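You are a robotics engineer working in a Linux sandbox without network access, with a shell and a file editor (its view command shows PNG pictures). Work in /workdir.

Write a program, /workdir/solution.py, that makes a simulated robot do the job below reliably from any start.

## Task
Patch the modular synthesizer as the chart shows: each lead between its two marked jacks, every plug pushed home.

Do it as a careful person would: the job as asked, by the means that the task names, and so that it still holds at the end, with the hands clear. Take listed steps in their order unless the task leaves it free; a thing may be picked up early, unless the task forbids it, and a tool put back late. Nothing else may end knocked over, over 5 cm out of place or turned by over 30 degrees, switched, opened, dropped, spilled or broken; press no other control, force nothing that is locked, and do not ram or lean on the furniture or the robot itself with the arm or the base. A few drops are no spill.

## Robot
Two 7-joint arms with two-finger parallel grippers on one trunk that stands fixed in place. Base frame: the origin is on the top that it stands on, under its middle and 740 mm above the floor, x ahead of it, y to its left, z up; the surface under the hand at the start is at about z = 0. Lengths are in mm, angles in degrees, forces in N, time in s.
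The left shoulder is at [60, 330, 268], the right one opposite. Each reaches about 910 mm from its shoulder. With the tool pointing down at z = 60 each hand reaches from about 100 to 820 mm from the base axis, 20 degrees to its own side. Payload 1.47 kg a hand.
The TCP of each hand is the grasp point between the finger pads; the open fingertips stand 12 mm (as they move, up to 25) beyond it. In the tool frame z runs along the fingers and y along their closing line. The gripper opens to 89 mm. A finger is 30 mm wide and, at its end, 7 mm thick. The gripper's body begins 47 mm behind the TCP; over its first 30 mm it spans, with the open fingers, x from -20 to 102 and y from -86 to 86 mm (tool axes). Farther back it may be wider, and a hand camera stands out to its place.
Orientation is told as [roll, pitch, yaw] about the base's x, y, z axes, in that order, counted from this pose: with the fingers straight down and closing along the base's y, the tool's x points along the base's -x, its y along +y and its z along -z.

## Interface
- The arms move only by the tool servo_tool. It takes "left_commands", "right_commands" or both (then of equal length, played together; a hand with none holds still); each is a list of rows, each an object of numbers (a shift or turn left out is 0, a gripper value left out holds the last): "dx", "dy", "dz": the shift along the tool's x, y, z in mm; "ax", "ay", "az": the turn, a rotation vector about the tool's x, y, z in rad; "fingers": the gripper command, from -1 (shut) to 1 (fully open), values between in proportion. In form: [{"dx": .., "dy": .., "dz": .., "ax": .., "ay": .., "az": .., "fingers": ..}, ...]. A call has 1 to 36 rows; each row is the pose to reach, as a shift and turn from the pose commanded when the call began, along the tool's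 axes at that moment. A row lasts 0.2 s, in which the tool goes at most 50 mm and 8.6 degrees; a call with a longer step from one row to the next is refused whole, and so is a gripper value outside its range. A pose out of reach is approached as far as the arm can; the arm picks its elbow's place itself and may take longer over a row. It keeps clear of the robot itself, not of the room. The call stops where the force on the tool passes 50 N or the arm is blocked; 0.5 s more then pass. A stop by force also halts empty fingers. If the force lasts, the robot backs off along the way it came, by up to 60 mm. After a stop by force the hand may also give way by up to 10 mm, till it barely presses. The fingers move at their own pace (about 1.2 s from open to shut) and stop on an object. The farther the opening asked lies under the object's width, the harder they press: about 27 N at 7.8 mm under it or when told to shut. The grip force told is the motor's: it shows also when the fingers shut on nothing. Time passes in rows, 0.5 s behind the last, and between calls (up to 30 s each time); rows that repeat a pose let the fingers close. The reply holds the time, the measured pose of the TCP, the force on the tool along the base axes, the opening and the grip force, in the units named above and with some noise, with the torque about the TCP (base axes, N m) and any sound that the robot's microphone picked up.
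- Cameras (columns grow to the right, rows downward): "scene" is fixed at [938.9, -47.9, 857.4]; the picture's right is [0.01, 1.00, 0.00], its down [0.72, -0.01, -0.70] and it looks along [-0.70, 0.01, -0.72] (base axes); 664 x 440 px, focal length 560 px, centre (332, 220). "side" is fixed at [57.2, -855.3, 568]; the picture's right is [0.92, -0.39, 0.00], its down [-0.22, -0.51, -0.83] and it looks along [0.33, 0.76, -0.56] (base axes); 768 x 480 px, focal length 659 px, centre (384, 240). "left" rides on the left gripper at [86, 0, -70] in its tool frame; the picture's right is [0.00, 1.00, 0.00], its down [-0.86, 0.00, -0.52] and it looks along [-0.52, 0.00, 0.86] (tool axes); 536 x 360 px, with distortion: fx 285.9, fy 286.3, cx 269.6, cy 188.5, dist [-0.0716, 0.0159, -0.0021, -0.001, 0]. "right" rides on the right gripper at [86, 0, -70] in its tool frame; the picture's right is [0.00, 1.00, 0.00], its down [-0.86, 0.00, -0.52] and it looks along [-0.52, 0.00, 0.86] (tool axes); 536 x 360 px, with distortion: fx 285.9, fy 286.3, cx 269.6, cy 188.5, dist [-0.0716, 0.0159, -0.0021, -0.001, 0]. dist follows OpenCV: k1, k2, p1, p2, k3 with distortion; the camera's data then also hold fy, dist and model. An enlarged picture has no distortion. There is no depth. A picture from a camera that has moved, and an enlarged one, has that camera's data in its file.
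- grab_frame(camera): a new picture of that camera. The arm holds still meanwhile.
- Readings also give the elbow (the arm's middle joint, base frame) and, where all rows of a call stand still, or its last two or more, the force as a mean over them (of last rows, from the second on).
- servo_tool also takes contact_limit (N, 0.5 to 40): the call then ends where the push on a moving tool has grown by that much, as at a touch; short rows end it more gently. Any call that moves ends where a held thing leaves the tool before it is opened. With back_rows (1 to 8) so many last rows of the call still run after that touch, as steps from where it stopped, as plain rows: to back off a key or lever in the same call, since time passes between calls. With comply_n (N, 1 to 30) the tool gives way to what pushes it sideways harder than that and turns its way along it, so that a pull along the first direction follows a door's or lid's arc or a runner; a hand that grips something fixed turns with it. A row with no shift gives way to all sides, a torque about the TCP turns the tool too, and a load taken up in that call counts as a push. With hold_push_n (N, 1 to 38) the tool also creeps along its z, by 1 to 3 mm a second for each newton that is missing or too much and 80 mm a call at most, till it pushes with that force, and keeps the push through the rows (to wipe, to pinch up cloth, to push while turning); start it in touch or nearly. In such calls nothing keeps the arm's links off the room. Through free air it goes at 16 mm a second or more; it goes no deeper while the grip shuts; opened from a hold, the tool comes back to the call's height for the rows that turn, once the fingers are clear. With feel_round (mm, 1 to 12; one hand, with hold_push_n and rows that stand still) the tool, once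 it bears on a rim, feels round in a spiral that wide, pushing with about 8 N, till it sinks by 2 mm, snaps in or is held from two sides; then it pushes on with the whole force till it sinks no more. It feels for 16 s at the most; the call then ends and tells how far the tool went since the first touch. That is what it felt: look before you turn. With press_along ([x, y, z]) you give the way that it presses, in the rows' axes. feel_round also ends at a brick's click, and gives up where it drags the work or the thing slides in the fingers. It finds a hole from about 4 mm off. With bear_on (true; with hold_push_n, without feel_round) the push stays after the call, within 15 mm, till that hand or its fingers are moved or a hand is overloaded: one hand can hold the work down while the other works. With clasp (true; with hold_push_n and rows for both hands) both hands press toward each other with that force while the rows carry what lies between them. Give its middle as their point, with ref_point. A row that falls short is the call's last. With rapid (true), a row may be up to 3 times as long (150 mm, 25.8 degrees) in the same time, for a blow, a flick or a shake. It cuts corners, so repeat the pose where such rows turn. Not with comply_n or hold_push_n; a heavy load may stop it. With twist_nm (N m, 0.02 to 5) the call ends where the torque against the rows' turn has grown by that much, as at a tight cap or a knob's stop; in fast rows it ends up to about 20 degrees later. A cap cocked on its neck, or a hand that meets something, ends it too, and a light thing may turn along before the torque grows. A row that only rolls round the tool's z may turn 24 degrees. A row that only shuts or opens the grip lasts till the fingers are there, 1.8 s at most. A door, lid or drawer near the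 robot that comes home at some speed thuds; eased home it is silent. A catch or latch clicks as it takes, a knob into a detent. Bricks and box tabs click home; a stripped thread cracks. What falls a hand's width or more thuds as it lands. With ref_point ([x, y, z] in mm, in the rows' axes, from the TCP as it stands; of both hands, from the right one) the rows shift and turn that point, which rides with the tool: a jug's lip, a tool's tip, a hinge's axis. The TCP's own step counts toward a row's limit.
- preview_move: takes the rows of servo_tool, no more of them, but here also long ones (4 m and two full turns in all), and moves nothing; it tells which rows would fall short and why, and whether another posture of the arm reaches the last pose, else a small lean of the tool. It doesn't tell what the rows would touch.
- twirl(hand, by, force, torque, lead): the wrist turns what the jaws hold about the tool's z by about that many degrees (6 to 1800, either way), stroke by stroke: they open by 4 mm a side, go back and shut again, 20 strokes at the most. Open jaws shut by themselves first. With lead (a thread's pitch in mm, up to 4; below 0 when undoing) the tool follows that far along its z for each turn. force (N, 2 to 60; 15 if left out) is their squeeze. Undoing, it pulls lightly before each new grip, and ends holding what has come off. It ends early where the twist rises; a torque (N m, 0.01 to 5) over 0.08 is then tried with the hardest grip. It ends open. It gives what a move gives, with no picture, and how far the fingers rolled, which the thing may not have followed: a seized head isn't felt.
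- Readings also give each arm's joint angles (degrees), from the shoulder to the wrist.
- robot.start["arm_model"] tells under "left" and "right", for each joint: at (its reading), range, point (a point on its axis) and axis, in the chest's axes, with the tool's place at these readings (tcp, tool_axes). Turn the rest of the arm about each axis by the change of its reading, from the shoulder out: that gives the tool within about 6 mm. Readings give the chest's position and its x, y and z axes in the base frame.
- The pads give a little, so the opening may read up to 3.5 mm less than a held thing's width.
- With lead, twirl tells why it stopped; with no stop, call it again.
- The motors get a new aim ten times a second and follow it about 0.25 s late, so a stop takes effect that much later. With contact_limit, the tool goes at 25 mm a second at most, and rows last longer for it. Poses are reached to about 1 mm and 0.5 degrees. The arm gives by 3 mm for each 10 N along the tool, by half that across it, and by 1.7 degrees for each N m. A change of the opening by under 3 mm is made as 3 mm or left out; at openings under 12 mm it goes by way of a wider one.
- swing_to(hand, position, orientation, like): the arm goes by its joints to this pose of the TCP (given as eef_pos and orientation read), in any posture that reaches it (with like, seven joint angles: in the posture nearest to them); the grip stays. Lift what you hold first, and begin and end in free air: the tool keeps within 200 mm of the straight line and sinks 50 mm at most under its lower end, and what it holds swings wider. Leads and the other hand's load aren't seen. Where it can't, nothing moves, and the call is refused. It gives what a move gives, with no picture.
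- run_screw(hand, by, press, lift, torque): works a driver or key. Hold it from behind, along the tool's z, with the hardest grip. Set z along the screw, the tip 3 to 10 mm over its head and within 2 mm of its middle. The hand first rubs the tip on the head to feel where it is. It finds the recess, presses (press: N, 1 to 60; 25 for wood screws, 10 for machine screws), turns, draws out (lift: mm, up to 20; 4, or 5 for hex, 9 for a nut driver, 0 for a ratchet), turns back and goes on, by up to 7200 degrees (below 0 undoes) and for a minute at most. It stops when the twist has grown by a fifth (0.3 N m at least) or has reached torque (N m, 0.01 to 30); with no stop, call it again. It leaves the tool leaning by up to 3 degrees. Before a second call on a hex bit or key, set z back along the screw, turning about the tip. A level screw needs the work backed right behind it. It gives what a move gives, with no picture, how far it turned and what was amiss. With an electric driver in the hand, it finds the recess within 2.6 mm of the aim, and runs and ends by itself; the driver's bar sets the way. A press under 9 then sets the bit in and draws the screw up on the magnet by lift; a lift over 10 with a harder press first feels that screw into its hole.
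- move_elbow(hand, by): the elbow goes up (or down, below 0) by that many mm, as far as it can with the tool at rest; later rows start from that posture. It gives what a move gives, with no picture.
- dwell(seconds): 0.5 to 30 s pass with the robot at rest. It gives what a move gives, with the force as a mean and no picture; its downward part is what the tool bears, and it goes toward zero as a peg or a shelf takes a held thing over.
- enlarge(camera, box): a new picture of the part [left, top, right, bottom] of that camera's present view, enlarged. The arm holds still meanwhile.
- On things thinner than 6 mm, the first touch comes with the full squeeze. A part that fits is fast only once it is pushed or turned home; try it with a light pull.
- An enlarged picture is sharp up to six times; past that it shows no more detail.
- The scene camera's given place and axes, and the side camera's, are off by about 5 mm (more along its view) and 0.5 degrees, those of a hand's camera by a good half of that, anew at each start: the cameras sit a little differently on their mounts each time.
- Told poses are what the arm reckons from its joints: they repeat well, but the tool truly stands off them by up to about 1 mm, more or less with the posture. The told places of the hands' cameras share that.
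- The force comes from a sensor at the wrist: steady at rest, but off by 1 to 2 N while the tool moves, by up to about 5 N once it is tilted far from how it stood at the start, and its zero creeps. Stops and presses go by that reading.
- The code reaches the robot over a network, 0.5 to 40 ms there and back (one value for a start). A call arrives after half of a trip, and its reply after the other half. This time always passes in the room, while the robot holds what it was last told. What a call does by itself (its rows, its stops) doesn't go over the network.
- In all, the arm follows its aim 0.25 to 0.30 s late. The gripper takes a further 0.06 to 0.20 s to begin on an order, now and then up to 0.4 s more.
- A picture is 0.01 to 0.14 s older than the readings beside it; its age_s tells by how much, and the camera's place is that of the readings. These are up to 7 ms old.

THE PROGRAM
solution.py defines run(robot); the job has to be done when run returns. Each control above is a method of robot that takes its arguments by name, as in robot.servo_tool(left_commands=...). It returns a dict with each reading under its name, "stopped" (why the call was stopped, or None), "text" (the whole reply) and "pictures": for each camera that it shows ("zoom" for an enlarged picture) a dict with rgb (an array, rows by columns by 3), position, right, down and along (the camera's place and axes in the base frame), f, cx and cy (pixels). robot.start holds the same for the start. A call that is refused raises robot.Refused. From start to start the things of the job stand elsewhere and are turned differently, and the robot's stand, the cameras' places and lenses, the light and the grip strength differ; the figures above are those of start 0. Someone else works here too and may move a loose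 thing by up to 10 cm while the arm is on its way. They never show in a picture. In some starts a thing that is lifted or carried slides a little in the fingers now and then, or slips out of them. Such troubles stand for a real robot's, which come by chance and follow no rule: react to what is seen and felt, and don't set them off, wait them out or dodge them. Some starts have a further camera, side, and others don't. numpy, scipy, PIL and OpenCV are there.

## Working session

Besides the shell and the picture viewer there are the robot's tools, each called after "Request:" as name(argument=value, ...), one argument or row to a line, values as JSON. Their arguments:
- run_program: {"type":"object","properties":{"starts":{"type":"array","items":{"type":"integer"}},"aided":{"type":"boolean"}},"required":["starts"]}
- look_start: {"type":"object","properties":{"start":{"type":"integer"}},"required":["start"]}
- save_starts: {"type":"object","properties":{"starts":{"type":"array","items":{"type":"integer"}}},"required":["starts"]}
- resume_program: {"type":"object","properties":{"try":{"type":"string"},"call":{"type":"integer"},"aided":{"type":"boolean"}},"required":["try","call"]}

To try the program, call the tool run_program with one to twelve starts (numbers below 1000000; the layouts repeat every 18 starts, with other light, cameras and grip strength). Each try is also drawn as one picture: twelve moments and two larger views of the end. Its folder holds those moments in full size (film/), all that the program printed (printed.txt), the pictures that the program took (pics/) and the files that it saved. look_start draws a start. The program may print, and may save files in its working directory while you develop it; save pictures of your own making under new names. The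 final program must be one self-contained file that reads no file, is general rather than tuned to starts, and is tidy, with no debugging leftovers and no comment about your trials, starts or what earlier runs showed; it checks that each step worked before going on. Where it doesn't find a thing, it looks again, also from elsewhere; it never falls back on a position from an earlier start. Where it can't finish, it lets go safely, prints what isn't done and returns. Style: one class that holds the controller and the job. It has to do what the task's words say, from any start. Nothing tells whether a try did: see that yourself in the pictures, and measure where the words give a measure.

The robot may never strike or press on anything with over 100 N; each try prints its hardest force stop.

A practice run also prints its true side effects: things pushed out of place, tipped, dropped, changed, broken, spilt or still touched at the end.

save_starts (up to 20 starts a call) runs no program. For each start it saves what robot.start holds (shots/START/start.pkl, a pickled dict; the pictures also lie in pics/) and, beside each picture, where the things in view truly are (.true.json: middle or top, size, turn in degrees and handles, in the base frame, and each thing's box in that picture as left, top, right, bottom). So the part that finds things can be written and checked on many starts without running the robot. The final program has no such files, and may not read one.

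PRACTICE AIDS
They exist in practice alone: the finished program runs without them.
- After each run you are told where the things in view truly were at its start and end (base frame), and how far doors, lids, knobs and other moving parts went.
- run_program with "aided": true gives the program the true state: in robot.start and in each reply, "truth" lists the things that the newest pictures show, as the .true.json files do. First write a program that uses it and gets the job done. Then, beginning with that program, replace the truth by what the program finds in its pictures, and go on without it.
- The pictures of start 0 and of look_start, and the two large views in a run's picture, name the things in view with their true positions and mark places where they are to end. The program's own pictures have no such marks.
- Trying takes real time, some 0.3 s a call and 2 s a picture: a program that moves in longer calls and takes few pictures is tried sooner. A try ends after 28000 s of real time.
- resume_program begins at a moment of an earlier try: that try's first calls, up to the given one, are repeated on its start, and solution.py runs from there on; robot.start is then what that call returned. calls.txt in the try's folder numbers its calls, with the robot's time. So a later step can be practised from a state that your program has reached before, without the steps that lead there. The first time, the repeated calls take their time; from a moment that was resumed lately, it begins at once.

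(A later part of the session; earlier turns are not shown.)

```bash
cd /workdir; cp exp_job.py exp.py; sh b.sh; wc -l src/*.py dev_tail.py exp.py; cat src/00_head.py src/10_kin.py
```

```text
  176 src/00_head.py
  198 src/10_kin.py
  175 src/20_motion.py
  227 src/30_see.py
  247 src/40_plug.py
  207 src/50_plan.py
  231 src/60_act.py
  100 dev_tail.py
    4 exp.py
 1565 total
"""Patch a modular synthesizer as its chart shows.

Both hand cameras are calibrated on the panel's jacks and the chart is read by colour.  Each plug
is then found in 3D, taken with a slanted hand, turned upright, measured in the fingers and pushed
home.  Lengths are in mm and forces in N; angles are in degrees unless they are joint angles.
"""
import itertools
from types import SimpleNamespace as Record

import cv2
import numpy as np
from scipy.ndimage import distance_transform_edt, gaussian_filter1d, label, map_coordinates, maximum_filter
from scipy.optimize import least_squares
from scipy.spatial import cKDTree
from scipy.spatial.transform import Rotation

HANDS = ("left", "right")
SIDE = {"left": 1, "right": -1}
COLOURS = ("red", "blue", "yellow", "green")
UP = np.array([0.0, 0.0, 1.0])
TOOL_DOWN = np.diag([-1.0, 1.0, -1.0])

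# The hand camera in the tool frame: its place, and its right, down and viewing axes as rows.
LENS = np.array([86.0, 0.0, -70.0])
LENS_AXES = np.array([[0.0, 1.0, 0.0], [-0.8557, 0.0, -0.5175], [-0.5175, 0.0, 0.8557]])

# The synthesizer, from the middle of its panel: x toward the knobs, y toward the LFO.
JACKS = {
    "LFO SINE": (-13, 168), "OSC RAMP": (-13, 104), "FILTER CUTOFF": (-13, 20),
    "ENV OUT": (-13, -64), "AMP LEVEL": (-13, -148), "LFO SQUARE": (-58, 168),
    "OSC PULSE": (-58, 104), "FILTER IN": (-58, 46), "FILTER OUT": (-58, -6),
    "ENV GATE": (-58, -64), "AMP IN": (-58, -122), "AMP OUT": (-58, -174),
}
LAYOUT = np.array([[x, y, 0.0] for x, y in JACKS.values()])
KNOBS = np.array([[62.0, y, 0.0] for y in (168, 104, 20, -64, -148)])
CASE = np.array([93.0, 217.5])
PANEL_HEIGHT = 52.5
WASHER = 10.25
NUT = 1.5

# The chart, from the middle of its lower edge: across (to the left) and up its leaning face.
CHART_LEAN = 29.0
CHART_SIZE = np.array([425.0, 305.0])
CHART_MARKS = np.c_[0.98 * LAYOUT[:, 1], 206.0 + LAYOUT[:, 0]]
CHART_KEYS = np.array([[177.0, height] for height in (91, 68, 45, 22)])

# A plug, by distance from its tip: its collar, its coloured barrel and that one's middle, its end.
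COLLAR, BARREL, MIDDLE, TAIL = 30.0, 38.0, 53.0, 80.0
RADIUS = 7.7
CORD = 390.0
PROUD = 1.5

# Spots (distance from the tip, radius there, offset across) that show the plug's colour, and that do not.
PLUG_INSIDE = [(s, RADIUS, y) for s in (41, 47, 53, 59, 65) for y in (-5, 0, 5)] + [(71, 6, 0), (77, 4, 0), (84, 2, 0)]
PLUG_OUTSIDE = ([(s, 0, y) for s in (42, 53, 64) for y in (-10.5, 10.5)] + [(78, 0, -8), (78, 0, 8)]
                + [(34, RADIUS, y) for y in (-4, 0, 4)] + [(24, 3, 0), (16, 3, 0)])

# The plug's edges.  Pieces of its outline: distance and radius at both ends, number of spots.
# Hoops round it: distance, radius, number of spots, and whether it is lighter toward the tip.
PLUG_OUTLINE = ((0.4, 1.85, 1.9, 2.95, 2), (3, 3.15, 6, 3.15, 2), (10, 3.15, 27, 3.15, 4), (32, 7.8, 37, 7.8, 3),
                (39, 7.95, 66, 7.95, 6), (68.6, 7.47, 73.4, 4.8, 7), (74.6, 4.4, 79.4, 3.65, 3))
PLUG_HOOPS = ((7.1, 3.2, 7, 1), (8.7, 3.2, 7, -1), (BARREL, 7.95, 15, 0))
PLUG_EDGES = np.array(
    [(s, radius, (r1 - r0) / (s1 - s0), side, 0, 0) for s0, r0, s1, r1, count in PLUG_OUTLINE
     for s, radius in np.linspace((s0, r0), (s1, r1), count) for side in (-1, 1)]
    + [(s, radius, 0, 0, angle, sign) for s, radius, count, sign in PLUG_HOOPS
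       for angle in np.linspace(-1.1, 1.1, count)])

# Camera stations of the left hand, from the panel's middle: lens, target and spin about the vertical.
PANEL_STATIONS = (
    ((-70, -20, 320), (280, 0, 130), 15), ((-150, -30, 260), (10, 0, 0), 25),
    ((-130, -110, 250), (-20, 30, 0), 50), ((-60, -60, 270), (-35, 60, 0), 90),
    ((0, 70, 310), (-40, 110, 0), 120), ((20, -50, 280), (-50, -20, 0), 150),
    ((-60, 80, 380), (280, 30, 130), 30), ((-110, 60, 300), (-10, 70, 0), 60),
    ((-40, -100, 380), (280, -30, 130), 10), ((-60, -120, 320), (-20, -60, 0), 70),
)
TABLE_STATIONS = (
    ((-85, 60, 440), (-80, 100, 0), 40), ((40, 50, 440), (-35, 140, 0), 140),
    ((20, 140, 440), (-50, 330, 0), 145), ((40, 200, 440), (50, 410, 0), 95),
    ((-60, 360, 440), (40, 450, 0), 115), ((-90, 230, 440), (0, 150, 0), 100),
)
OTHER_STATIONS = (
    ((-120, 0, 400), (-180, 0, 0), 70), ((0, -40, 480), (-140, 60, 0), 150),
    ((90, 100, 480), (110, 100, 0), 90), ((120, 330, 460), (120, 330, 0), 130),
    ((0, 470, 460), (-60, 520, 0), 150), ((-110, 150, 480), (-150, 230, 0), 120),
)
CHECK_STATIONS = (
    ((60, 380, 300), (-25, 90, 0), -105), ((-90, 360, 320), (-25, 90, 0), -75),
    ((-220, 0, 300), (-25, 90, 0), 25), ((-30, -160, 340), (-25, 90, 0), 90),
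)

# The slants of the fingers to a plug with which it can be put into a jack, and those with which it can
# only be laid elsewhere; below 0 the camera is on the cord's side.  Their opening; where the hand waits.
SLANTS = (36, 45, 54, 62)
STEEP_SLANTS = (75, 90, 110, -65, -90, -110)
CORD_SLANTS = (50, 70, 90, 110, 130, -50, -70, -90, -110)
OPENING = 26.0
HOVER = 45.0
SHOULDER = 19.0
TABLE_REACH = 500.0
ROUNDS = 5

# Posture: preferred joint angles, their weights, and the margin kept from the joints' ends.
EASY = np.radians([40.0, 0.0, 0.0, 120.0, 0.0, 80.0, 0.0])
EASY_WEIGHT = np.array([0.3, 0.7, 1.0, 0.5, 0.5, 0.5, 0.0])
JOINT_MARGIN = np.radians([20.0, 20.0, 20.0, 16.0, 20.0, 20.0, 18.0])


class Patcher:
    """The robot's controller and the patching job."""

    def __init__(self, robot):
        self.robot = robot
        self.state = robot.start
        self.random = np.random.default_rng(0)
        self.arm = {hand: self.arm_model(hand) for hand in HANDS}
        self.aim = {hand: self.pose(hand) for hand in HANDS}
        self.mount = {hand: np.zeros(6) for hand in HANDS}
        self.grey = {hand: np.median(self.chroma(robot.start["pictures"][hand]["rgb"]), (1, 2), keepdims=True)
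                     for hand in HANDS}
        self.panel = {}
        self.chart = None
        self.patch = {}
        self.seated = {}
        self.proud = {}
        self.loose = []
        self.tried = []
        self.relaid = []
        self.cords = {}
        self.held = {hand: None for hand in HANDS}
        self.snapped = False

    # ---------------------------------------------------------------- geometry

    @staticmethod
    def unit(vector):
        return vector / (np.linalg.norm(vector, axis=-1, keepdims=True) + 1e-12)

    @staticmethod
    def turn(axis, degrees):
        return Rotation.from_euler(axis, degrees, degrees=True).as_matrix()

    @staticmethod
    def heading(degrees):
        angle = np.radians(degrees)
        return np.stack([np.cos(angle), np.sin(angle), np.zeros_like(angle)], -1)

    @staticmethod
    def angle(first, second):
        return np.degrees(np.arccos(np.clip(np.sum(first * second, -1), -1, 1)))

    @staticmethod
    def rod_distance(points, starts, ends):
        """Distances of points (n, 3) to line segments (k, 3), as an array (n, k)."""
        spans = ends - starts
        length = np.sum(spans * spans, 1) + 1e-9
        along = points @ spans.T - np.sum(starts * spans, 1)
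        part = np.clip(along / length, 0, 1)
        square = np.sum(points * points, 1)[:, None] - 2 * points @ starts.T + np.sum(starts * starts, 1)
        return np.sqrt(np.maximum(square - part * (2 * along - part * length), 0))

    def on_panel(self, local, hand=None):
        """Panel points in the base frame, as one arm reckons it or as both do on average."""
        panel = self.panel[hand] if hand else np.mean(list(self.panel.values()), 0)
        return panel[:3] + np.asarray(local, float) @ self.turn("z", panel[3]).T

    def to_panel(self, points):
        panel = np.mean(list(self.panel.values()), 0)
        return (points - panel[:3]) @ self.turn("z", panel[3])

    def mouth(self, jack, hand=None):
        return self.on_panel([*JACKS[jack], NUT], hand)

    def floor(self, hand):
        return self.panel[hand][2] - PANEL_HEIGHT if hand in self.panel else 0.0

    # ---------------------------------------------------------------- kinematics

    def arm_model(self, hand):
        model = self.state["arm_model"][hand]
        chest = np.array(self.state["chest position"])
        axes = self.unit(np.array(model["axis"]))
        return Record(at=np.radians(model["at"]), limits=np.radians(model["range"]), axes=axes,
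                      points=np.array(model["point"]) + chest, tcp=np.array(model["tcp"]) + chest,
                      tool=Rotation.from_matrix(np.array(model["tool_axes"]).T).as_matrix(),
                      cross=np.array([np.cross(np.eye(3), axis) for axis in axes]))

    def chain(self, hand, joints):
        """TCP, tool axes, joint places and joint axes for a batch of postures."""
        arm = self.arm[hand]
        change = np.atleast_2d(joints) - arm.at
        sin, cos = np.sin(change)[..., None, None], np.cos(change)[..., None, None]
        frame = np.tile(np.eye(3), (len(change), 1, 1))
        shift = np.zeros((len(change), 3))
        places, axes = [], []
        for i, cross in enumerate(arm.cross):
            places.append(frame @ arm.points[i] + shift)
            axes.append(frame @ arm.axes[i])
            frame = frame @ (np.eye(3) + sin[:, i] * cross + (1 - cos[:, i]) * (cross @ cross))
            shift = places[-1] - frame @ arm.points[i]
        return frame @ arm.tcp + shift, frame @ arm.tool, np.stack(places, 1), np.stack(axes, 1)

    def excess(self, hand, joints):
        """How far the joints stand inside the margin at their ends (signed)."""
        limits = self.arm[hand].limits
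        return joints - np.clip(joints, limits[:, 0] + JOINT_MARGIN, limits[:, 1] - JOINT_MARGIN)

    def strain(self, hand, joints):
        return (np.sum((EASY_WEIGHT * (joints - EASY)) ** 2, -1)
                + np.sum((8 * self.excess(hand, joints)) ** 2, -1))

    def solve(self, hand, place, axes, joints, ease=True, steps=25):
        """Inverse kinematics for a batch; axes may be None.  Gives the joints and which are exact."""
        joints = np.array(np.atleast_2d(joints), float)
        limits = self.arm[hand].limits + np.radians([4, -4])
        for step in range(steps + 1):
            tcp, tool, places, pivots = self.chain(hand, joints)
            error = (place - tcp) / 300
            jacobian = np.cross(pivots, tcp[:, None] - places) / 300
            if axes is not None:
                rest = axes @ tool.transpose(0, 2, 1)
                spin = (rest - rest.transpose(0, 2, 1))[:, [2, 0, 1], [1, 2, 0]] / 2
                size = np.arctan2(np.linalg.norm(spin, axis=1), (np.trace(rest, axis1=1, axis2=2) - 1) / 2)
                error = np.c_[error, self.unit(spin) * size[:, None]]
                jacobian = np.concatenate([jacobian, pivots], 2)
            if step == steps:
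                return joints, np.linalg.norm(error, axis=1) < 0.006
            excess = self.excess(hand, joints)
            pull = 1e-4 * ease * EASY_WEIGHT ** 2
            wall = 3e-3 * (excess != 0)
            damping = 1e-4 + 0.01 * np.sum(error * error, 1, keepdims=True)
            normal = jacobian @ jacobian.transpose(0, 2, 1) + (pull + wall + damping)[:, None] * np.eye(7)
            slope = (jacobian @ error[..., None])[..., 0] - pull * (joints - EASY) - wall * excess
            move = np.linalg.solve(normal, slope[..., None])[..., 0]
            move /= np.maximum(1, np.abs(move).max(1, keepdims=True) / 0.5)
            joints = np.clip(joints + move, limits[:, 0], limits[:, 1])

    def postures(self, hand, poses):
        """The distinct easy postures for each pose, as (index of the pose, joints)."""
        if not poses:
            return np.zeros(0, int), np.zeros((0, 7))
        seeds = np.radians([[40, 0, 0, 130, roll, 70, spin] for roll in (-70, 0, 70) for spin in (-130, 0, 130)])
        owner = np.repeat(np.arange(len(poses)), len(seeds))
        place, axes = (np.array(part)[owner] for part in zip(*poses))
        joints = np.tile(seeds, (len(poses), 1))
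        reach = place - 200 * axes[:, :, 2] - self.arm[hand].points[0]
        joints[:, 0] = np.arctan2(reach[:, 1], reach[:, 0]) * self.arm[hand].axes[0, 2]
        joints, exact = self.solve(hand, place, axes, joints)
        strain = self.strain(hand, joints)
        kept = []
        for i in sorted(np.flatnonzero(exact & (strain < 7)), key=lambda i: (owner[i], strain[i])):
            twins = [k for k in kept[-len(seeds):] if owner[k] == owner[i]]
            if all(np.abs(joints[k] - joints[i]).max() > 0.7 for k in twins):
                kept.append(i)
        return owner[kept], joints[kept]

    # ---------------------------------------------------------------- clearance

    @staticmethod
    def hand_balls(width):
        """The gripper as balls (x, y, z, radius with its margin) in the tool frame."""
        y = width / 2
        paired = [(x, y + 3.5, z, 3) for x in (-12.5, 12.5) for z in (22, 11, 0, -11)]
        paired += [(0, y + 3.5, 22, 3), (0, y + 7, 9, 8), (0, y + 7, -7, 8), (0, y + 11, -22, 15),
                   (0, 22, -38, 17), (0, y + 28, -35, 12), (0, y + 43, -46, 13), (0, 52, -62, 13),
                   (-13, 40, -58, 15), (13, 40, -58, 15), (0, 28, -72, 29), (0, 23, -102, 34),
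                   (0, 17, -135, 40), (-48, 9, -88, 14), (-48, 9, -112, 14)]
        single = [(0, 0, -68, 30), (92, 0, -82, 24), (72, 0, -97, 13), (55, 0, -108, 13),
                  (0, 0, -172, 54), (0, 0, -208, 54), (0, 0, -243, 58)]
        paired = np.array(paired, float)
        return np.r_[paired, paired * [1, -1, 1, 1], single]

    def tool_balls(self, width, plug=None):
        balls = self.hand_balls(width)
        if plug is None:
            return balls
        spots = ((3, 5), (17, 5), (37, 9), (52, 9), (66, 9), (82, 6))
        return np.r_[balls, [[*(plug.tip - s * plug.axis), radius] for s, radius in spots]]

    def body(self, hand, joints, balls):
        """Centres (postures, balls, 3) and radii of the tool's balls followed by the arm's."""
        tcp, tool, places, _ = self.chain(hand, joints)
        centres = tcp[:, None] + balls[:, :3] @ tool.transpose(0, 2, 1)
        elbow, wrist = places[:, 3], places[:, 5]
        arm = [wrist + (elbow - wrist) * part for part in (0, 0.2, 0.4, 0.6, 0.8, 1)]
        radii = np.r_[balls[:, 3], 65, 60, 60, 65, 70, 75]
        return np.concatenate([centres, np.stack(arm, 1)], 1), radii, places

    def obstacles(self, hand, spare=None):
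        """Boxes, rods and cords that this hand has to keep clear of, but for one spared plug or jack."""
        boxes, rods = [], [([0, 0, 0], [0, 0, 1200], 25), ([0, 0, 0], [0, 0, 45], 55)]
        for arm in self.arm.values():
            foot = arm.points[0] * [1, 1, 0]
            rods.append((foot, arm.points[0], 69))
        other = HANDS[hand == "left"]
        tcp, tool, places, _ = (part[0] for part in self.chain(other, self.joints(other)))
        wrist = tcp - 243 * tool[:, 2]
        rods += [(places[1], places[3], 100), (places[3], places[5], 75), (places[5], wrist, 70),
                 (wrist, tcp - 30 * tool[:, 2], 85), (wrist, tcp + tool @ LENS, 45)]
        if self.panel:
            own = hand if hand in self.panel else None
            frame = self.on_panel(np.eye(3), own) - self.on_panel(np.zeros(3), own)
            boxes.append((self.on_panel([0, 0, -50], own), frame, np.r_[CASE, 50]))
            boxes += [(self.on_panel([0, end * (CASE[1] - 6), -46], own), frame, np.r_[CASE[0], 6, 50])
                      for end in (-1, 1)]
            rods += [(knob, knob + 14 * UP, 14) for knob in self.on_panel(KNOBS, own)]
            rods += [(self.mouth(jack, own), self.mouth(jack, own) + 48 * UP, 10)
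                     for jack in self.seated if jack != spare]
        if self.chart is not None:
            frame = self.chart_frame(self.chart)
            middle = self.on_chart(self.chart, [0, CHART_SIZE[1] / 2]) + 60 * frame[2]
            boxes.append((middle, frame, np.r_[CHART_SIZE / 2 + 10, 70]))
        rods += [(plug.tip - 25 * plug.axis, plug.tip - 70 * plug.axis, 8)
                 for plug in self.loose if plug is not spare]
        starts, ends, radii = (np.array(part, float) for part in zip(*rods))
        cords = []
        for colour, points in self.cords.items():
            if isinstance(spare, Record) and spare.colour == colour:
                points = points[self.beside(points, spare) > 12]
            cords.append(points)
        return Record(boxes=boxes, starts=starts, ends=ends, radii=radii, floor=self.floor(hand),
                      cords=self.cloud(cords))

    @staticmethod
    def cloud(parts):
        return cKDTree(np.concatenate([np.full((1, 3), -1000.0), *parts]))

    def room(self, points, world):
        """Signed distance from points to the nearest obstacle."""
        flat = points.reshape(-1, 3)
        distance = (self.rod_distance(flat, world.starts, world.ends) - world.radii).min(1)
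        distance = np.minimum(distance, flat[:, 2] - world.floor)
        for middle, frame, half in world.boxes:
            beyond = np.abs((flat - middle) @ frame.T) - half
            outside = np.linalg.norm(np.maximum(beyond, 0), axis=1)
            distance = np.minimum(distance, outside + np.minimum(beyond.max(1), 0))
        return distance.reshape(points.shape[:-1])

    @staticmethod
    def cord_press(centres, radii, world):
        """How deep balls press into the cords that were seen."""
        return np.maximum(radii + 4 - world.cords.query(centres, distance_upper_bound=80)[0], 0)

    def snag(self, hand, joints, held):
        """For each posture, by how much a held plug's cord would be pulled taut or run through the hand."""
        tcp, tool = self.chain(hand, joints)[:2]
        tail = held.tip - (TAIL + held.behind) * held.axis
        anchor = np.einsum("nj,nji->ni", held.anchor - tcp, tool)
        parts = np.linspace(0.3, 0.9, 7)[:, None, None]
        cord = (1 - parts ** 2) * tail - 220 * parts * (1 - parts) * held.axis + parts ** 2 * anchor
        apart = self.rod_distance(cord.reshape(-1, 3), np.array([[0, 0, -45.0], [0, 0, -90]]),
                                  np.array([[0, 0, -243.0], [100, 0, -82]])).reshape(len(parts), len(tcp), -1)
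        stretch = np.linalg.norm(anchor - tail + 40 * held.axis, axis=1) - (CORD - 130 - held.behind)
        return np.maximum(48 - apart.min((0, 2)), 0) + held.tied * np.maximum(stretch, 0)

    @staticmethod
    def arch(mouth, anchor):
        """Points all over the space that a cord may take up between a plug just put in and its anchor."""
        part = np.linspace(0, 1, 30)[:, None]
        rise = 660 * part * (1 - part) * UP
        line = mouth + 20 * UP + (anchor - mouth) * part ** 2 * (3 - 2 * part) + rise
        leans = np.array([[0, 0, 0], [1, 0, -0.3], [-1, 0, -0.3], [0, 1, -0.3], [0, -1, -0.3]])
        return np.concatenate([line + 0.3 * lean * rise[:, 2:] for lean in leans])

    def gaps(self, hand, joints, balls, world):
        """For each posture the gaps of all balls to hard things, and how deep they press into cords."""
        centres, radii, places = self.body(hand, joints, balls)
        gaps = self.room(centres, world) - radii
        tool = centres[:, :len(balls)]
        shoulder, span = places[:, 1:2], places[:, 3:4] - places[:, 1:2]
        part = np.clip(np.sum((tool - shoulder) * span, 2) / np.sum(span * span, 2), 0, 1)
        own = np.linalg.norm(tool - shoulder - part[..., None] * span, axis=2) - 63 - balls[:, 3]
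        gaps[:, :len(balls)] = np.minimum(gaps[:, :len(balls)], own)
        return gaps, self.cord_press(centres, radii, world).max(1)
```

```bash
cd /workdir; cat src/20_motion.py src/30_see.py
```

```text
    # ---------------------------------------------------------------- motion

    def call(self, control, **arguments):
        reply = getattr(self.robot, control)(**arguments)
        if "left_eef_pos" in reply:
            self.state = reply
        self.snapped |= "snap" in reply["text"]
        return reply

    def pose(self, hand):
        axes = Rotation.from_euler("xyz", self.state[hand + "_orientation"], degrees=True).as_matrix()
        return np.array(self.state[hand + "_eef_pos"], float), axes @ TOOL_DOWN

    def joints(self, hand):
        return np.radians(self.state[hand + "_joint angles"])

    def width(self, hand):
        return self.state[hand + "_grip_width"]

    def force(self, hand):
        return np.array(self.state[hand + "_wrist_force"], float)

    def grip(self, hand, width):
        """Set the opening; 0 shuts the fingers with full force."""
        self.call("servo_tool", **{hand + "_commands": [{"fingers": float(width / 44.5 - 1)}]})

    def row(self, hand, place, axes):
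        """The servo row that takes the tool from where it was last sent to a pose."""
        origin, frame = self.aim[hand]
        values = np.r_[(place - origin) @ frame, Rotation.from_matrix(frame.T @ axes).as_rotvec()]
        return dict(zip(("dx", "dy", "dz", "ax", "ay", "az"), values.tolist()))

    def possible(self, hand, pose):
        """Whether the robot finds a posture for a pose that keeps clear of its own body."""
        reply = self.call("preview_move", **{hand + "_commands": [self.row(hand, *pose)]})
        return "no clear posture" not in reply["text"]

    def follow(self, hand, poses, limit=None, step=20.0):
        """Move the tool along straight lines through poses.  False if it was stopped or fell short."""
        dense, (last_place, last_axes) = [], self.aim[hand]
        for place, axes in poses:
            spin = Rotation.from_matrix(last_axes.T @ axes).as_rotvec()
            count = int(max(np.linalg.norm(place - last_place) / step, np.linalg.norm(spin) / 0.1)) + 1
            dense += [(last_place + (place - last_place) * part,
                       last_axes @ Rotation.from_rotvec(spin * part).as_matrix())
                      for part in np.arange(1, count + 1) / count]
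            last_place, last_axes = place, axes
        options = {"contact_limit": float(limit)} if limit else {}
        while dense:
            batch, dense = dense[:30], dense[30:]
            reply = self.call("servo_tool", **{hand + "_commands": [self.row(hand, *pose) for pose in batch]}, **options)
            self.aim[hand] = batch[-1]
            short = np.linalg.norm(self.pose(hand)[0] - batch[-1][0]) - 0.35 * np.linalg.norm(self.force(hand))
            if reply["stopped"] or short > 4:
                self.aim[hand] = self.pose(hand)
                return False
        return True

    def shift(self, hand, offset, limit=None, step=20.0):
        place, axes = self.aim[hand]
        return self.follow(hand, [(place + offset, axes)], limit, step)

    def swing(self, hand, joints, pose):
        """Go by the joints to a posture.  False if that is refused or stopped."""
        orientation = Rotation.from_matrix(pose[1] @ TOOL_DOWN).as_euler("xyz", degrees=True)
        try:
            reply = self.call("swing_to", hand=hand, position=pose[0].tolist(),
                              orientation=orientation.tolist(), like=np.degrees(joints).tolist())
        except self.robot.Refused:
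            return False
        arrived = not reply["stopped"] and np.linalg.norm(self.pose(hand)[0] - pose[0]) < 4
        self.aim[hand] = pose if arrived else self.pose(hand)
        return arrived

    def route(self, hand, start, goal, balls, world):
        """Four postures from start to goal that keep clear of things, or None; two are found by sampling."""
        parts = np.linspace(0, 3, 37)
        blend = np.maximum(0, 1 - np.abs(parts[:, None] - np.arange(4)))
        end_gaps = self.gaps(hand, np.array([start, goal]), balls, world)[0]
        least = np.minimum(0, end_gaps.min(0))
        wanted = np.minimum(25, end_gaps.min(0) + 60 * np.minimum(parts, 3 - parts)[:, None])
        limits = self.arm[hand].limits + np.radians([6, -6])

        def judge(vias):
            knots = np.concatenate([np.tile(start, (len(vias), 1, 1)), vias, np.tile(goal, (len(vias), 1, 1))], 1)
            joints = (blend @ knots).reshape(-1, 7)
            gaps, press = self.gaps(hand, joints, balls, world)
            gaps = gaps.reshape(len(vias), len(parts), -1)
            tcp = self.chain(hand, joints)[0]
            stride = np.linalg.norm(np.diff(tcp.reshape(len(vias), -1, 3), axis=1), axis=2)
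            hit = np.maximum(least - gaps, 0).max((1, 2))
            near = np.maximum(wanted - gaps, 0).max(2)
            if self.held[hand]:
                near = near + self.snag(hand, joints, self.held[hand]).reshape(len(vias), -1)
            trouble = near + 0.5 * press.reshape(len(vias), -1)
            cost = (20 * hit + np.sum((trouble[:, 1:] + trouble[:, :-1]) * (stride + 5), 1) / 100
                    + stride.sum(1) / 40 + 4 * np.linalg.norm(np.diff(knots, axis=1), axis=2).sum(1))
            return cost, hit, trouble.max(1)

        straight = start + (goal - start) * np.array([[1 / 3], [2 / 3]])
        cost, hit, trouble = judge(straight[None])
        if hit[0] == 0 and trouble[0] < 1:
            return np.array([start, *straight, goal])
        ends = self.chain(hand, np.array([start, goal]))[0]
        bends = np.array([[x, 0, z] for x in (0, -80, 80) for z in (0, 60, 130, 220)], float)
        places = np.concatenate([ends[0] + (ends[1] - ends[0]) * np.array([[part], [1 - part]]) + bends[:, None]
                                 for part in (0.1, 1 / 3)])
        vias = self.solve(hand, places.reshape(-1, 3), None, np.tile(straight, (len(places), 1)), False, 8)[0]
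        vias = np.r_[straight[None], vias.reshape(-1, 2, 7)]
        for spread in (0.2, 0.2, 0.15, 0.12, 0.1, 0.07, 0.05, 0.04):
            best = vias[np.argsort(judge(vias)[0])[:4]]
            noise = self.random.normal(0, spread, (28, 2, 7)) * (self.random.random((28, 2, 7)) < 0.4)
            vias = np.clip(np.r_[best, np.tile(best, (7, 1, 1)) + noise], limits[:, 0], limits[:, 1])
        cost, hit, _ = judge(vias)
        return np.array([start, *vias[cost.argmin()], goal]) if hit[cost.argmin()] < 1 else None

    def travel(self, hand, goal, pose, spare=None):
        """Take the hand to a posture; where it may brush a cord it goes slowly and stops at a pull."""
        balls = self.tool_balls(self.width(hand), self.held[hand])
        world = self.obstacles(hand, spare)
        knots = self.route(hand, self.joints(hand), goal, balls, world)
        if knots is None:
            return False
        if np.allclose(np.diff(knots, 2, axis=0), 0):
            knots = knots[[0, -1]]
        for first, last in zip(knots, knots[1:]):
            ends = self.chain(hand, np.array([first, last]))[0]
            pieces = int(max(np.abs(last - first).max() / 2.2, np.linalg.norm(ends[1] - ends[0]) / 250)) + 1
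            for piece in range(pieces):
                joints = first + (last - first) * np.linspace(piece, piece + 1, 13)[:, None] / pieces
                poses = list(zip(*self.chain(hand, joints)[:2]))
                if np.allclose(joints[-1], goal):
                    poses[-1] = pose
                brushing = self.gaps(hand, joints, balls, world)[1].max() > 0
                if not self.leg(hand, joints, poses, brushing):
                    return False
        return True

    def leg(self, hand, joints, poses, brushing):
        """One piece of a route, by the joints in free air and by guarded rows among cords."""
        if not brushing:
            if self.swing(hand, joints[-1], poses[-1]):
                return True
            if np.abs(self.joints(hand) - joints[0]).max() > 0.3:
                return False
        for i in (4, 8, 12):
            if not self.follow(hand, poses[i - 3:i + 1], limit=5) and self.state["stopped"]:
                self.follow(hand, [poses[i - 4]], limit=7)
                return False
            astray = np.linalg.norm(self.pose(hand)[0] - poses[i][0]) > 4
            if astray or np.abs(self.joints(hand) - joints[i]).max() > 0.35:
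                if not self.swing(hand, joints[i], poses[i]) and astray:
                    return False
        return True

    def reach(self, hand, poses):
        """Take the hand to the first of these poses that it can get to."""
        balls = self.tool_balls(self.width(hand), self.held[hand])
        for pose in poses:
            joints = self.postures(hand, [pose])[1]
            if not len(joints):
                continue
            joints = joints[self.gaps(hand, joints, balls, self.obstacles(hand))[0].min(1) > 5]
            cost = self.strain(hand, joints) + 0.5 * np.abs(joints - self.joints(hand)).max(1, initial=0)
            if any(self.travel(hand, joints[i], pose) for i in np.argsort(cost)[:2]):
                return True
        return False

    def viewpoint(self, lens, target, spin=0.0):
        """The tool pose with its camera at lens, looking at target; spin turns it about the vertical."""
        along = self.unit(np.asarray(target, float) - lens)
        right = self.unit(np.cross(self.heading(spin), along))
        axes = Rotation.from_matrix(np.c_[right, np.cross(along, right), along] @ LENS_AXES).as_matrix()
        return lens - axes @ LENS, axes

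    # ---------------------------------------------------------------- pictures

    def look(self, hand, points=None):
        """A picture from the hand's camera, enlarged around points if these are given."""
        if points is None:
            picture = self.call("grab_frame", camera=hand)["pictures"][hand]
        else:
            pixels = self.project(self.whole_view(hand), points)
            size = np.array(self.robot.start["pictures"][hand]["rgb"].shape[1::-1], float)
            half = size / 2 * np.clip(np.max(np.ptp(pixels, axis=0) / size), 1 / 6, 1)
            middle = np.clip((pixels.min(0) + pixels.max(0)) / 2, half, size - half)
            box = np.r_[middle - half, middle + half].round().astype(int).tolist()
            picture = self.call("enlarge", camera=hand, box=box)["pictures"]["zoom"]
        return self.view(hand, picture, np.array([picture[key] for key in ("right", "down", "along")]),
                         np.array(picture["position"]))

    def whole_view(self, hand):
        """The camera as it stands now, without a new picture."""
        place, axes = self.pose(hand)
        return self.view(hand, self.robot.start["pictures"][hand], LENS_AXES @ axes.T, place + axes @ LENS)

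    def view(self, hand, picture, axes, place):
        return Record(hand=hand, rgb=picture["rgb"], told_place=place, told_axes=axes, width=self.width(hand),
                      focus=np.array([picture["f"], picture.get("fy", picture["f"])]), maps={},
                      centre=np.array([picture["cx"], picture["cy"]]), dist=picture.get("dist"))

    def camera(self, view):
        """Place and axes of a view's camera, corrected for the way it sits on its mount."""
        mount = self.mount[view.hand]
        return (view.told_place + mount[:3] @ view.told_axes,
                Rotation.from_rotvec(mount[3:]).as_matrix() @ view.told_axes)

    def project(self, view, points):
        """Pixels of points; those far outside the lens's field come out far outside the picture."""
        place, axes = self.camera(view)
        local = (points - place) @ axes.T
        depth = np.maximum(local[..., 2], 1e-3)
        x, y = np.clip(local[..., 0] / depth, -1.6, 1.6), np.clip(local[..., 1] / depth, -1.6, 1.6)
        if view.dist is not None:
            k1, k2, p1, p2, k3 = view.dist
            square = x * x + y * y
            scale = 1 + square * (k1 + square * (k2 + square * k3))
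            x, y = (x * scale + 2 * p1 * x * y + p2 * (square + 2 * x * x),
                    y * scale + 2 * p2 * x * y + p1 * (square + 2 * y * y))
        return np.stack([x, y], -1) * view.focus + view.centre

    def rays(self, view, pixels):
        matrix = np.array([[view.focus[0], 0, view.centre[0]], [0, view.focus[1], view.centre[1]], [0, 0, 1]])
        flat = cv2.undistortPoints(np.array(pixels, float).reshape(-1, 1, 2), matrix, view.dist)[:, 0]
        return self.unit(np.c_[flat, np.ones(len(flat))] @ self.camera(view)[1])

    def sample(self, view, name, points):
        """Values of one of a view's maps at points in space; nan where they are out of sight."""
        pixels = self.project(view, points)
        return map_coordinates(self.layer(view, name), [pixels[..., 1], pixels[..., 0]], order=1, cval=np.nan)

    @staticmethod
    def chroma(rgb):
        """Log ratios of red and of blue to green."""
        red, green, blue = np.log(rgb + 8.0).transpose(2, 0, 1)
        return np.array([red - green, blue - green], np.float32)

    def layer(self, view, name):
        """A map of a picture: log brightness ('light'), a channel's root, or how much it is of a colour."""
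        if not view.maps:
            rgb = cv2.GaussianBlur(view.rgb.astype(np.float32), (0, 0), 0.6)
            warm, cold = self.chroma(rgb) - self.grey[view.hand]
            tints = {"red": (warm + np.minimum(cold, -0.2 * cold) - 0.22) / 0.4,
                     "blue": np.maximum(np.minimum((-warm - 0.09) / 0.17, (cold + 0.4 * warm) / 0.15),
                                        (cold - 2 * np.maximum(warm, 0) - 0.85) / 0.3),
                     "yellow": (-cold - np.abs(warm - 0.1) - 0.17) / 0.35,
                     "green": np.minimum((-warm - 0.1) / 0.25, (-cold - 0.4 * warm) / 0.2)}
            view.maps = {colour: np.clip(tint, 0, 1) for colour, tint in tints.items()}
            view.maps["any"] = np.max(list(view.maps.values()), 0)
            view.maps["light"] = np.log(rgb.mean(2) + 8)
            view.maps.update(zip("RGB", np.sqrt(rgb + 4).transpose(2, 0, 1).copy()))
            if view.width > 20:
                hidden = self.finger_mask(view)
                for layer in view.maps.values():
                    layer[hidden] = np.nan
        return view.maps[name]

    def finger_mask(self, view):
        """The pixels that the view's own fingers cover."""
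        mask = np.zeros(view.rgb.shape[:2], np.uint8)
        axes = view.told_axes.T @ LENS_AXES
        y = view.width / 2
        tip = 25 - 13 * (view.width / 89) ** 4
        blocks = (((-15, 15), (y + 0.5, y + 7), (tip - 40, tip)), ((-8, 8), (y + 7, y + 14), (tip - 45, tip - 7)),
                  ((-14, 14), (y + 3, y + 21), (tip - 62, tip - 40)), ((-8, 8), (y + 14, y + 52), (tip - 72, tip - 50)))
        for block in blocks:
            corners = np.stack(np.meshgrid(*block), -1).reshape(-1, 3)
            for side in (-1, 1):
                pixels = self.project(view, view.told_place + (corners * [1, side, 1] - LENS) @ axes.T)
                cv2.fillConvexPoly(mask, cv2.convexHull(pixels.round().astype(np.int32)), 1)
        return mask > 0

    # ---------------------------------------------------------------- the synthesizer and the chart

    def ring_contrast(self, view, centres):
        """How well each point stands in the middle of a jack's dark washer on the light panel."""
        spokes = self.heading(np.arange(0, 360, 22.5))
        around = centres[..., None, :]
        contrast = (self.sample(view, "light", around + (WASHER + 2.5) * spokes)
                    - self.sample(view, "light", around + (WASHER - 1.2) * spokes))
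        return np.sort(np.nan_to_num(contrast, nan=-1), -1)[..., 3]

    def find_panel(self, view):
        """The panel's pose (x, y, z, yaw) from the pattern of its jacks, or None."""
        step = 2.0
        xs, ys = np.arange(60, 560, step), np.arange(-500, 500, step)
        grid = np.stack(np.meshgrid(xs, ys, [PANEL_HEIGHT], indexing="ij"), -1)[:, :, 0]
        rings = maximum_filter(np.clip(self.ring_contrast(view, grid), 0, 0.25), 5)
        best, pose = 1.5, None
        for yaw in np.arange(-60, 60.1, 1.5):
            offsets = np.rint(LAYOUT @ self.turn("z", yaw).T / step).astype(int)
            score = cv2.blur(sum(np.roll(rings, -offset[:2], (0, 1)) for offset in offsets), (3, 3))
            if score.max() > best:
                best, pose = score.max(), np.r_[grid[np.unravel_index(score.argmax(), score.shape)], yaw]
        return pose

    def find_jacks(self, view, span):
        """The jacks that a view shows within span of their expected places, as (index, pixel)."""
        steps = np.arange(-span, span + 0.1, 1.0)
        nearby = np.stack(np.meshgrid(steps, steps, [0]), -1).reshape(-1, 3)
        spokes = self.heading(np.arange(0, 360, 11.25))
        radii = WASHER + np.arange(-1.5, 2.1, 0.1)
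        design = np.c_[spokes[:, :2], np.ones(len(spokes))]
        found = []
        for index, centre in enumerate(self.on_panel(LAYOUT, view.hand)):
            contrast = self.ring_contrast(view, centre + nearby)
            if contrast.max() < 0.1:
                continue
            centre = centre + nearby[contrast.argmax()]
            for _ in range(3):
                light = np.exp(self.sample(view, "light", centre + radii[:, None, None] * spokes))
                rise = np.nan_to_num(np.gradient(light, axis=0)).clip(0) ** 3
                edge = radii @ rise / (rise.sum(0) + 1e-9)
                fit = np.linalg.lstsq(design, edge, rcond=None)[0]
                centre = centre + [fit[0], fit[1], 0]
            if np.std(edge - design @ fit) < 0.3 and abs(fit[2] - WASHER) < 0.8:
                found.append((index, self.project(view, centre)))
        return found

    def adjust(self, hand, views):
        """Fit the camera's mount and the panel's pose to the jacks in views.  True if that fits well."""
        for span in (8, 3):
            sightings = [(view, *map(np.array, zip(*found))) for view in views
                         if (found := self.find_jacks(view, span))]
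            if sum(len(indices) >= 4 for _, indices, _ in sightings) < 3:
                return False

            def misfit(values):
                self.mount[hand], self.panel[hand] = values[:6] * [1, 1, 1, 0.01, 0.01, 0.01], values[6:]
                jacks = self.on_panel(LAYOUT, hand)
                errors = [(self.project(view, jacks[indices]) - pixels).ravel() for view, indices, pixels in sightings]
                return np.r_[np.concatenate(errors), values[:6] * [0.1, 0.1, 0.1, 0.5, 0.5, 0.5]]

            start = np.r_[self.mount[hand] * [1, 1, 1, 100, 100, 100], self.panel[hand]]
            errors = misfit(least_squares(misfit, start, loss="soft_l1", f_scale=0.4).x)
        return np.median(np.abs(errors)) < 0.5

    def chart_frame(self, chart):
        """Rows: across the chart to the left, up its face, and into it."""
        return (self.turn("z", chart[2]) @ self.turn("y", CHART_LEAN))[:, [1, 2, 0]].T

    def on_chart(self, chart, local):
        return np.array([chart[0], chart[1], 0]) + np.asarray(local, float) @ self.chart_frame(chart)[:2]

    def read_chart(self, views):
        """Find the chart by its coloured marks and read which jacks each lead joins.  True if it is clear."""
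        marks = np.r_[CHART_KEYS, CHART_MARKS]
        spot = np.array([[0, 0], [5, 0], [-5, 0], [0, 5], [0, -5]])

        def tint(name, points):
            values = np.array([self.sample(view, name, points) for view in views])
            return np.nansum(values, 0) / np.maximum(np.isfinite(values).sum(0), 1)

        chart = np.r_[self.on_panel([200, 0, 0])[:2], np.mean(list(self.panel.values()), 0)[3]]
        for span, step, swing, spots in ((160, 8, 3.0, spot[:1]), (8, 2, 0.5, spot), (3, 1, 0.25, spot)):
            steps = np.arange(-span, span + 0.1, step)
            shifts = np.stack(np.meshgrid(steps, steps, [0]), -1).reshape(-1, 3)
            best = -1
            for yaw in chart[2] + swing * np.arange(-8, 9):
                points = self.on_chart([*chart[:2], yaw], marks[:, None] + spots) + shifts[:, None, None]
                score = tint("any", points).mean(2).sum(1)
                if score.max() > best:
                    best, found = score.max(), np.r_[chart[:2] + shifts[score.argmax(), :2], yaw]
            chart = found
        points = self.on_chart(chart, CHART_MARKS[:, None] + spot)
        patch = {colour: [jack for jack, value in zip(JACKS, tint(colour, points).mean(1)) if value > 0.55]
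                 for colour in COLOURS}
        if best < 8 or any(len(jacks) != 2 for jacks in patch.values()) or self.patch not in ({}, patch):
            return False
        self.chart, self.patch = chart, patch
        return True

    def park(self, hand):
        """Raise the hand over its own side of the table, looking down at it."""
        lenses = [np.array([x, SIDE[hand] * y, z]) for z in (490.0, 540.0) for y in (440, 500) for x in (340, 390)]
        return self.reach(hand, [self.viewpoint(lens, lens * [1, 0.9, 0], 90 * SIDE[hand]) for lens in lenses])

    def visit(self, hand, station):
        """Take the camera to a station (lens, target, spin), which is told for the left hand."""
        lens, target = self.on_panel(np.array(station[:2]) * [1, SIDE[hand], 1])
        shifts = np.array([[0, 0, 0], [40, 0, 0], [-40, 0, 0], [0, 0, 50]])
        return self.reach(hand, [self.viewpoint(lens + shift, target, SIDE[hand] * station[2]) for shift in shifts])

    def calibrate(self, hand):
        """Look at the panel from several sides, to learn its pose and the camera's mount."""
        for x, y in ((250, 20), (250, 200), (350, -100), (200, -200)):
            if self.panel:
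                break
            lens = np.array([x, SIDE[hand] * y, 440.0])
            if self.reach(hand, [self.viewpoint(lens, lens * [1, 1, 0] + [50, 0, 0], 15 * SIDE[hand])]):
                pose = self.find_panel(self.look(hand))
                if pose is not None:
                    self.panel[hand] = pose
        if not self.panel:
            return False
        self.panel[hand] = np.mean(list(self.panel.values()), 0)
        views = []
        for count, station in enumerate(PANEL_STATIONS, 1):
            views += [self.look(hand)] if self.visit(hand, station) else []
            if count >= 6 and self.adjust(hand, views) and (self.patch or self.read_chart(views)):
                return True
        return False
```

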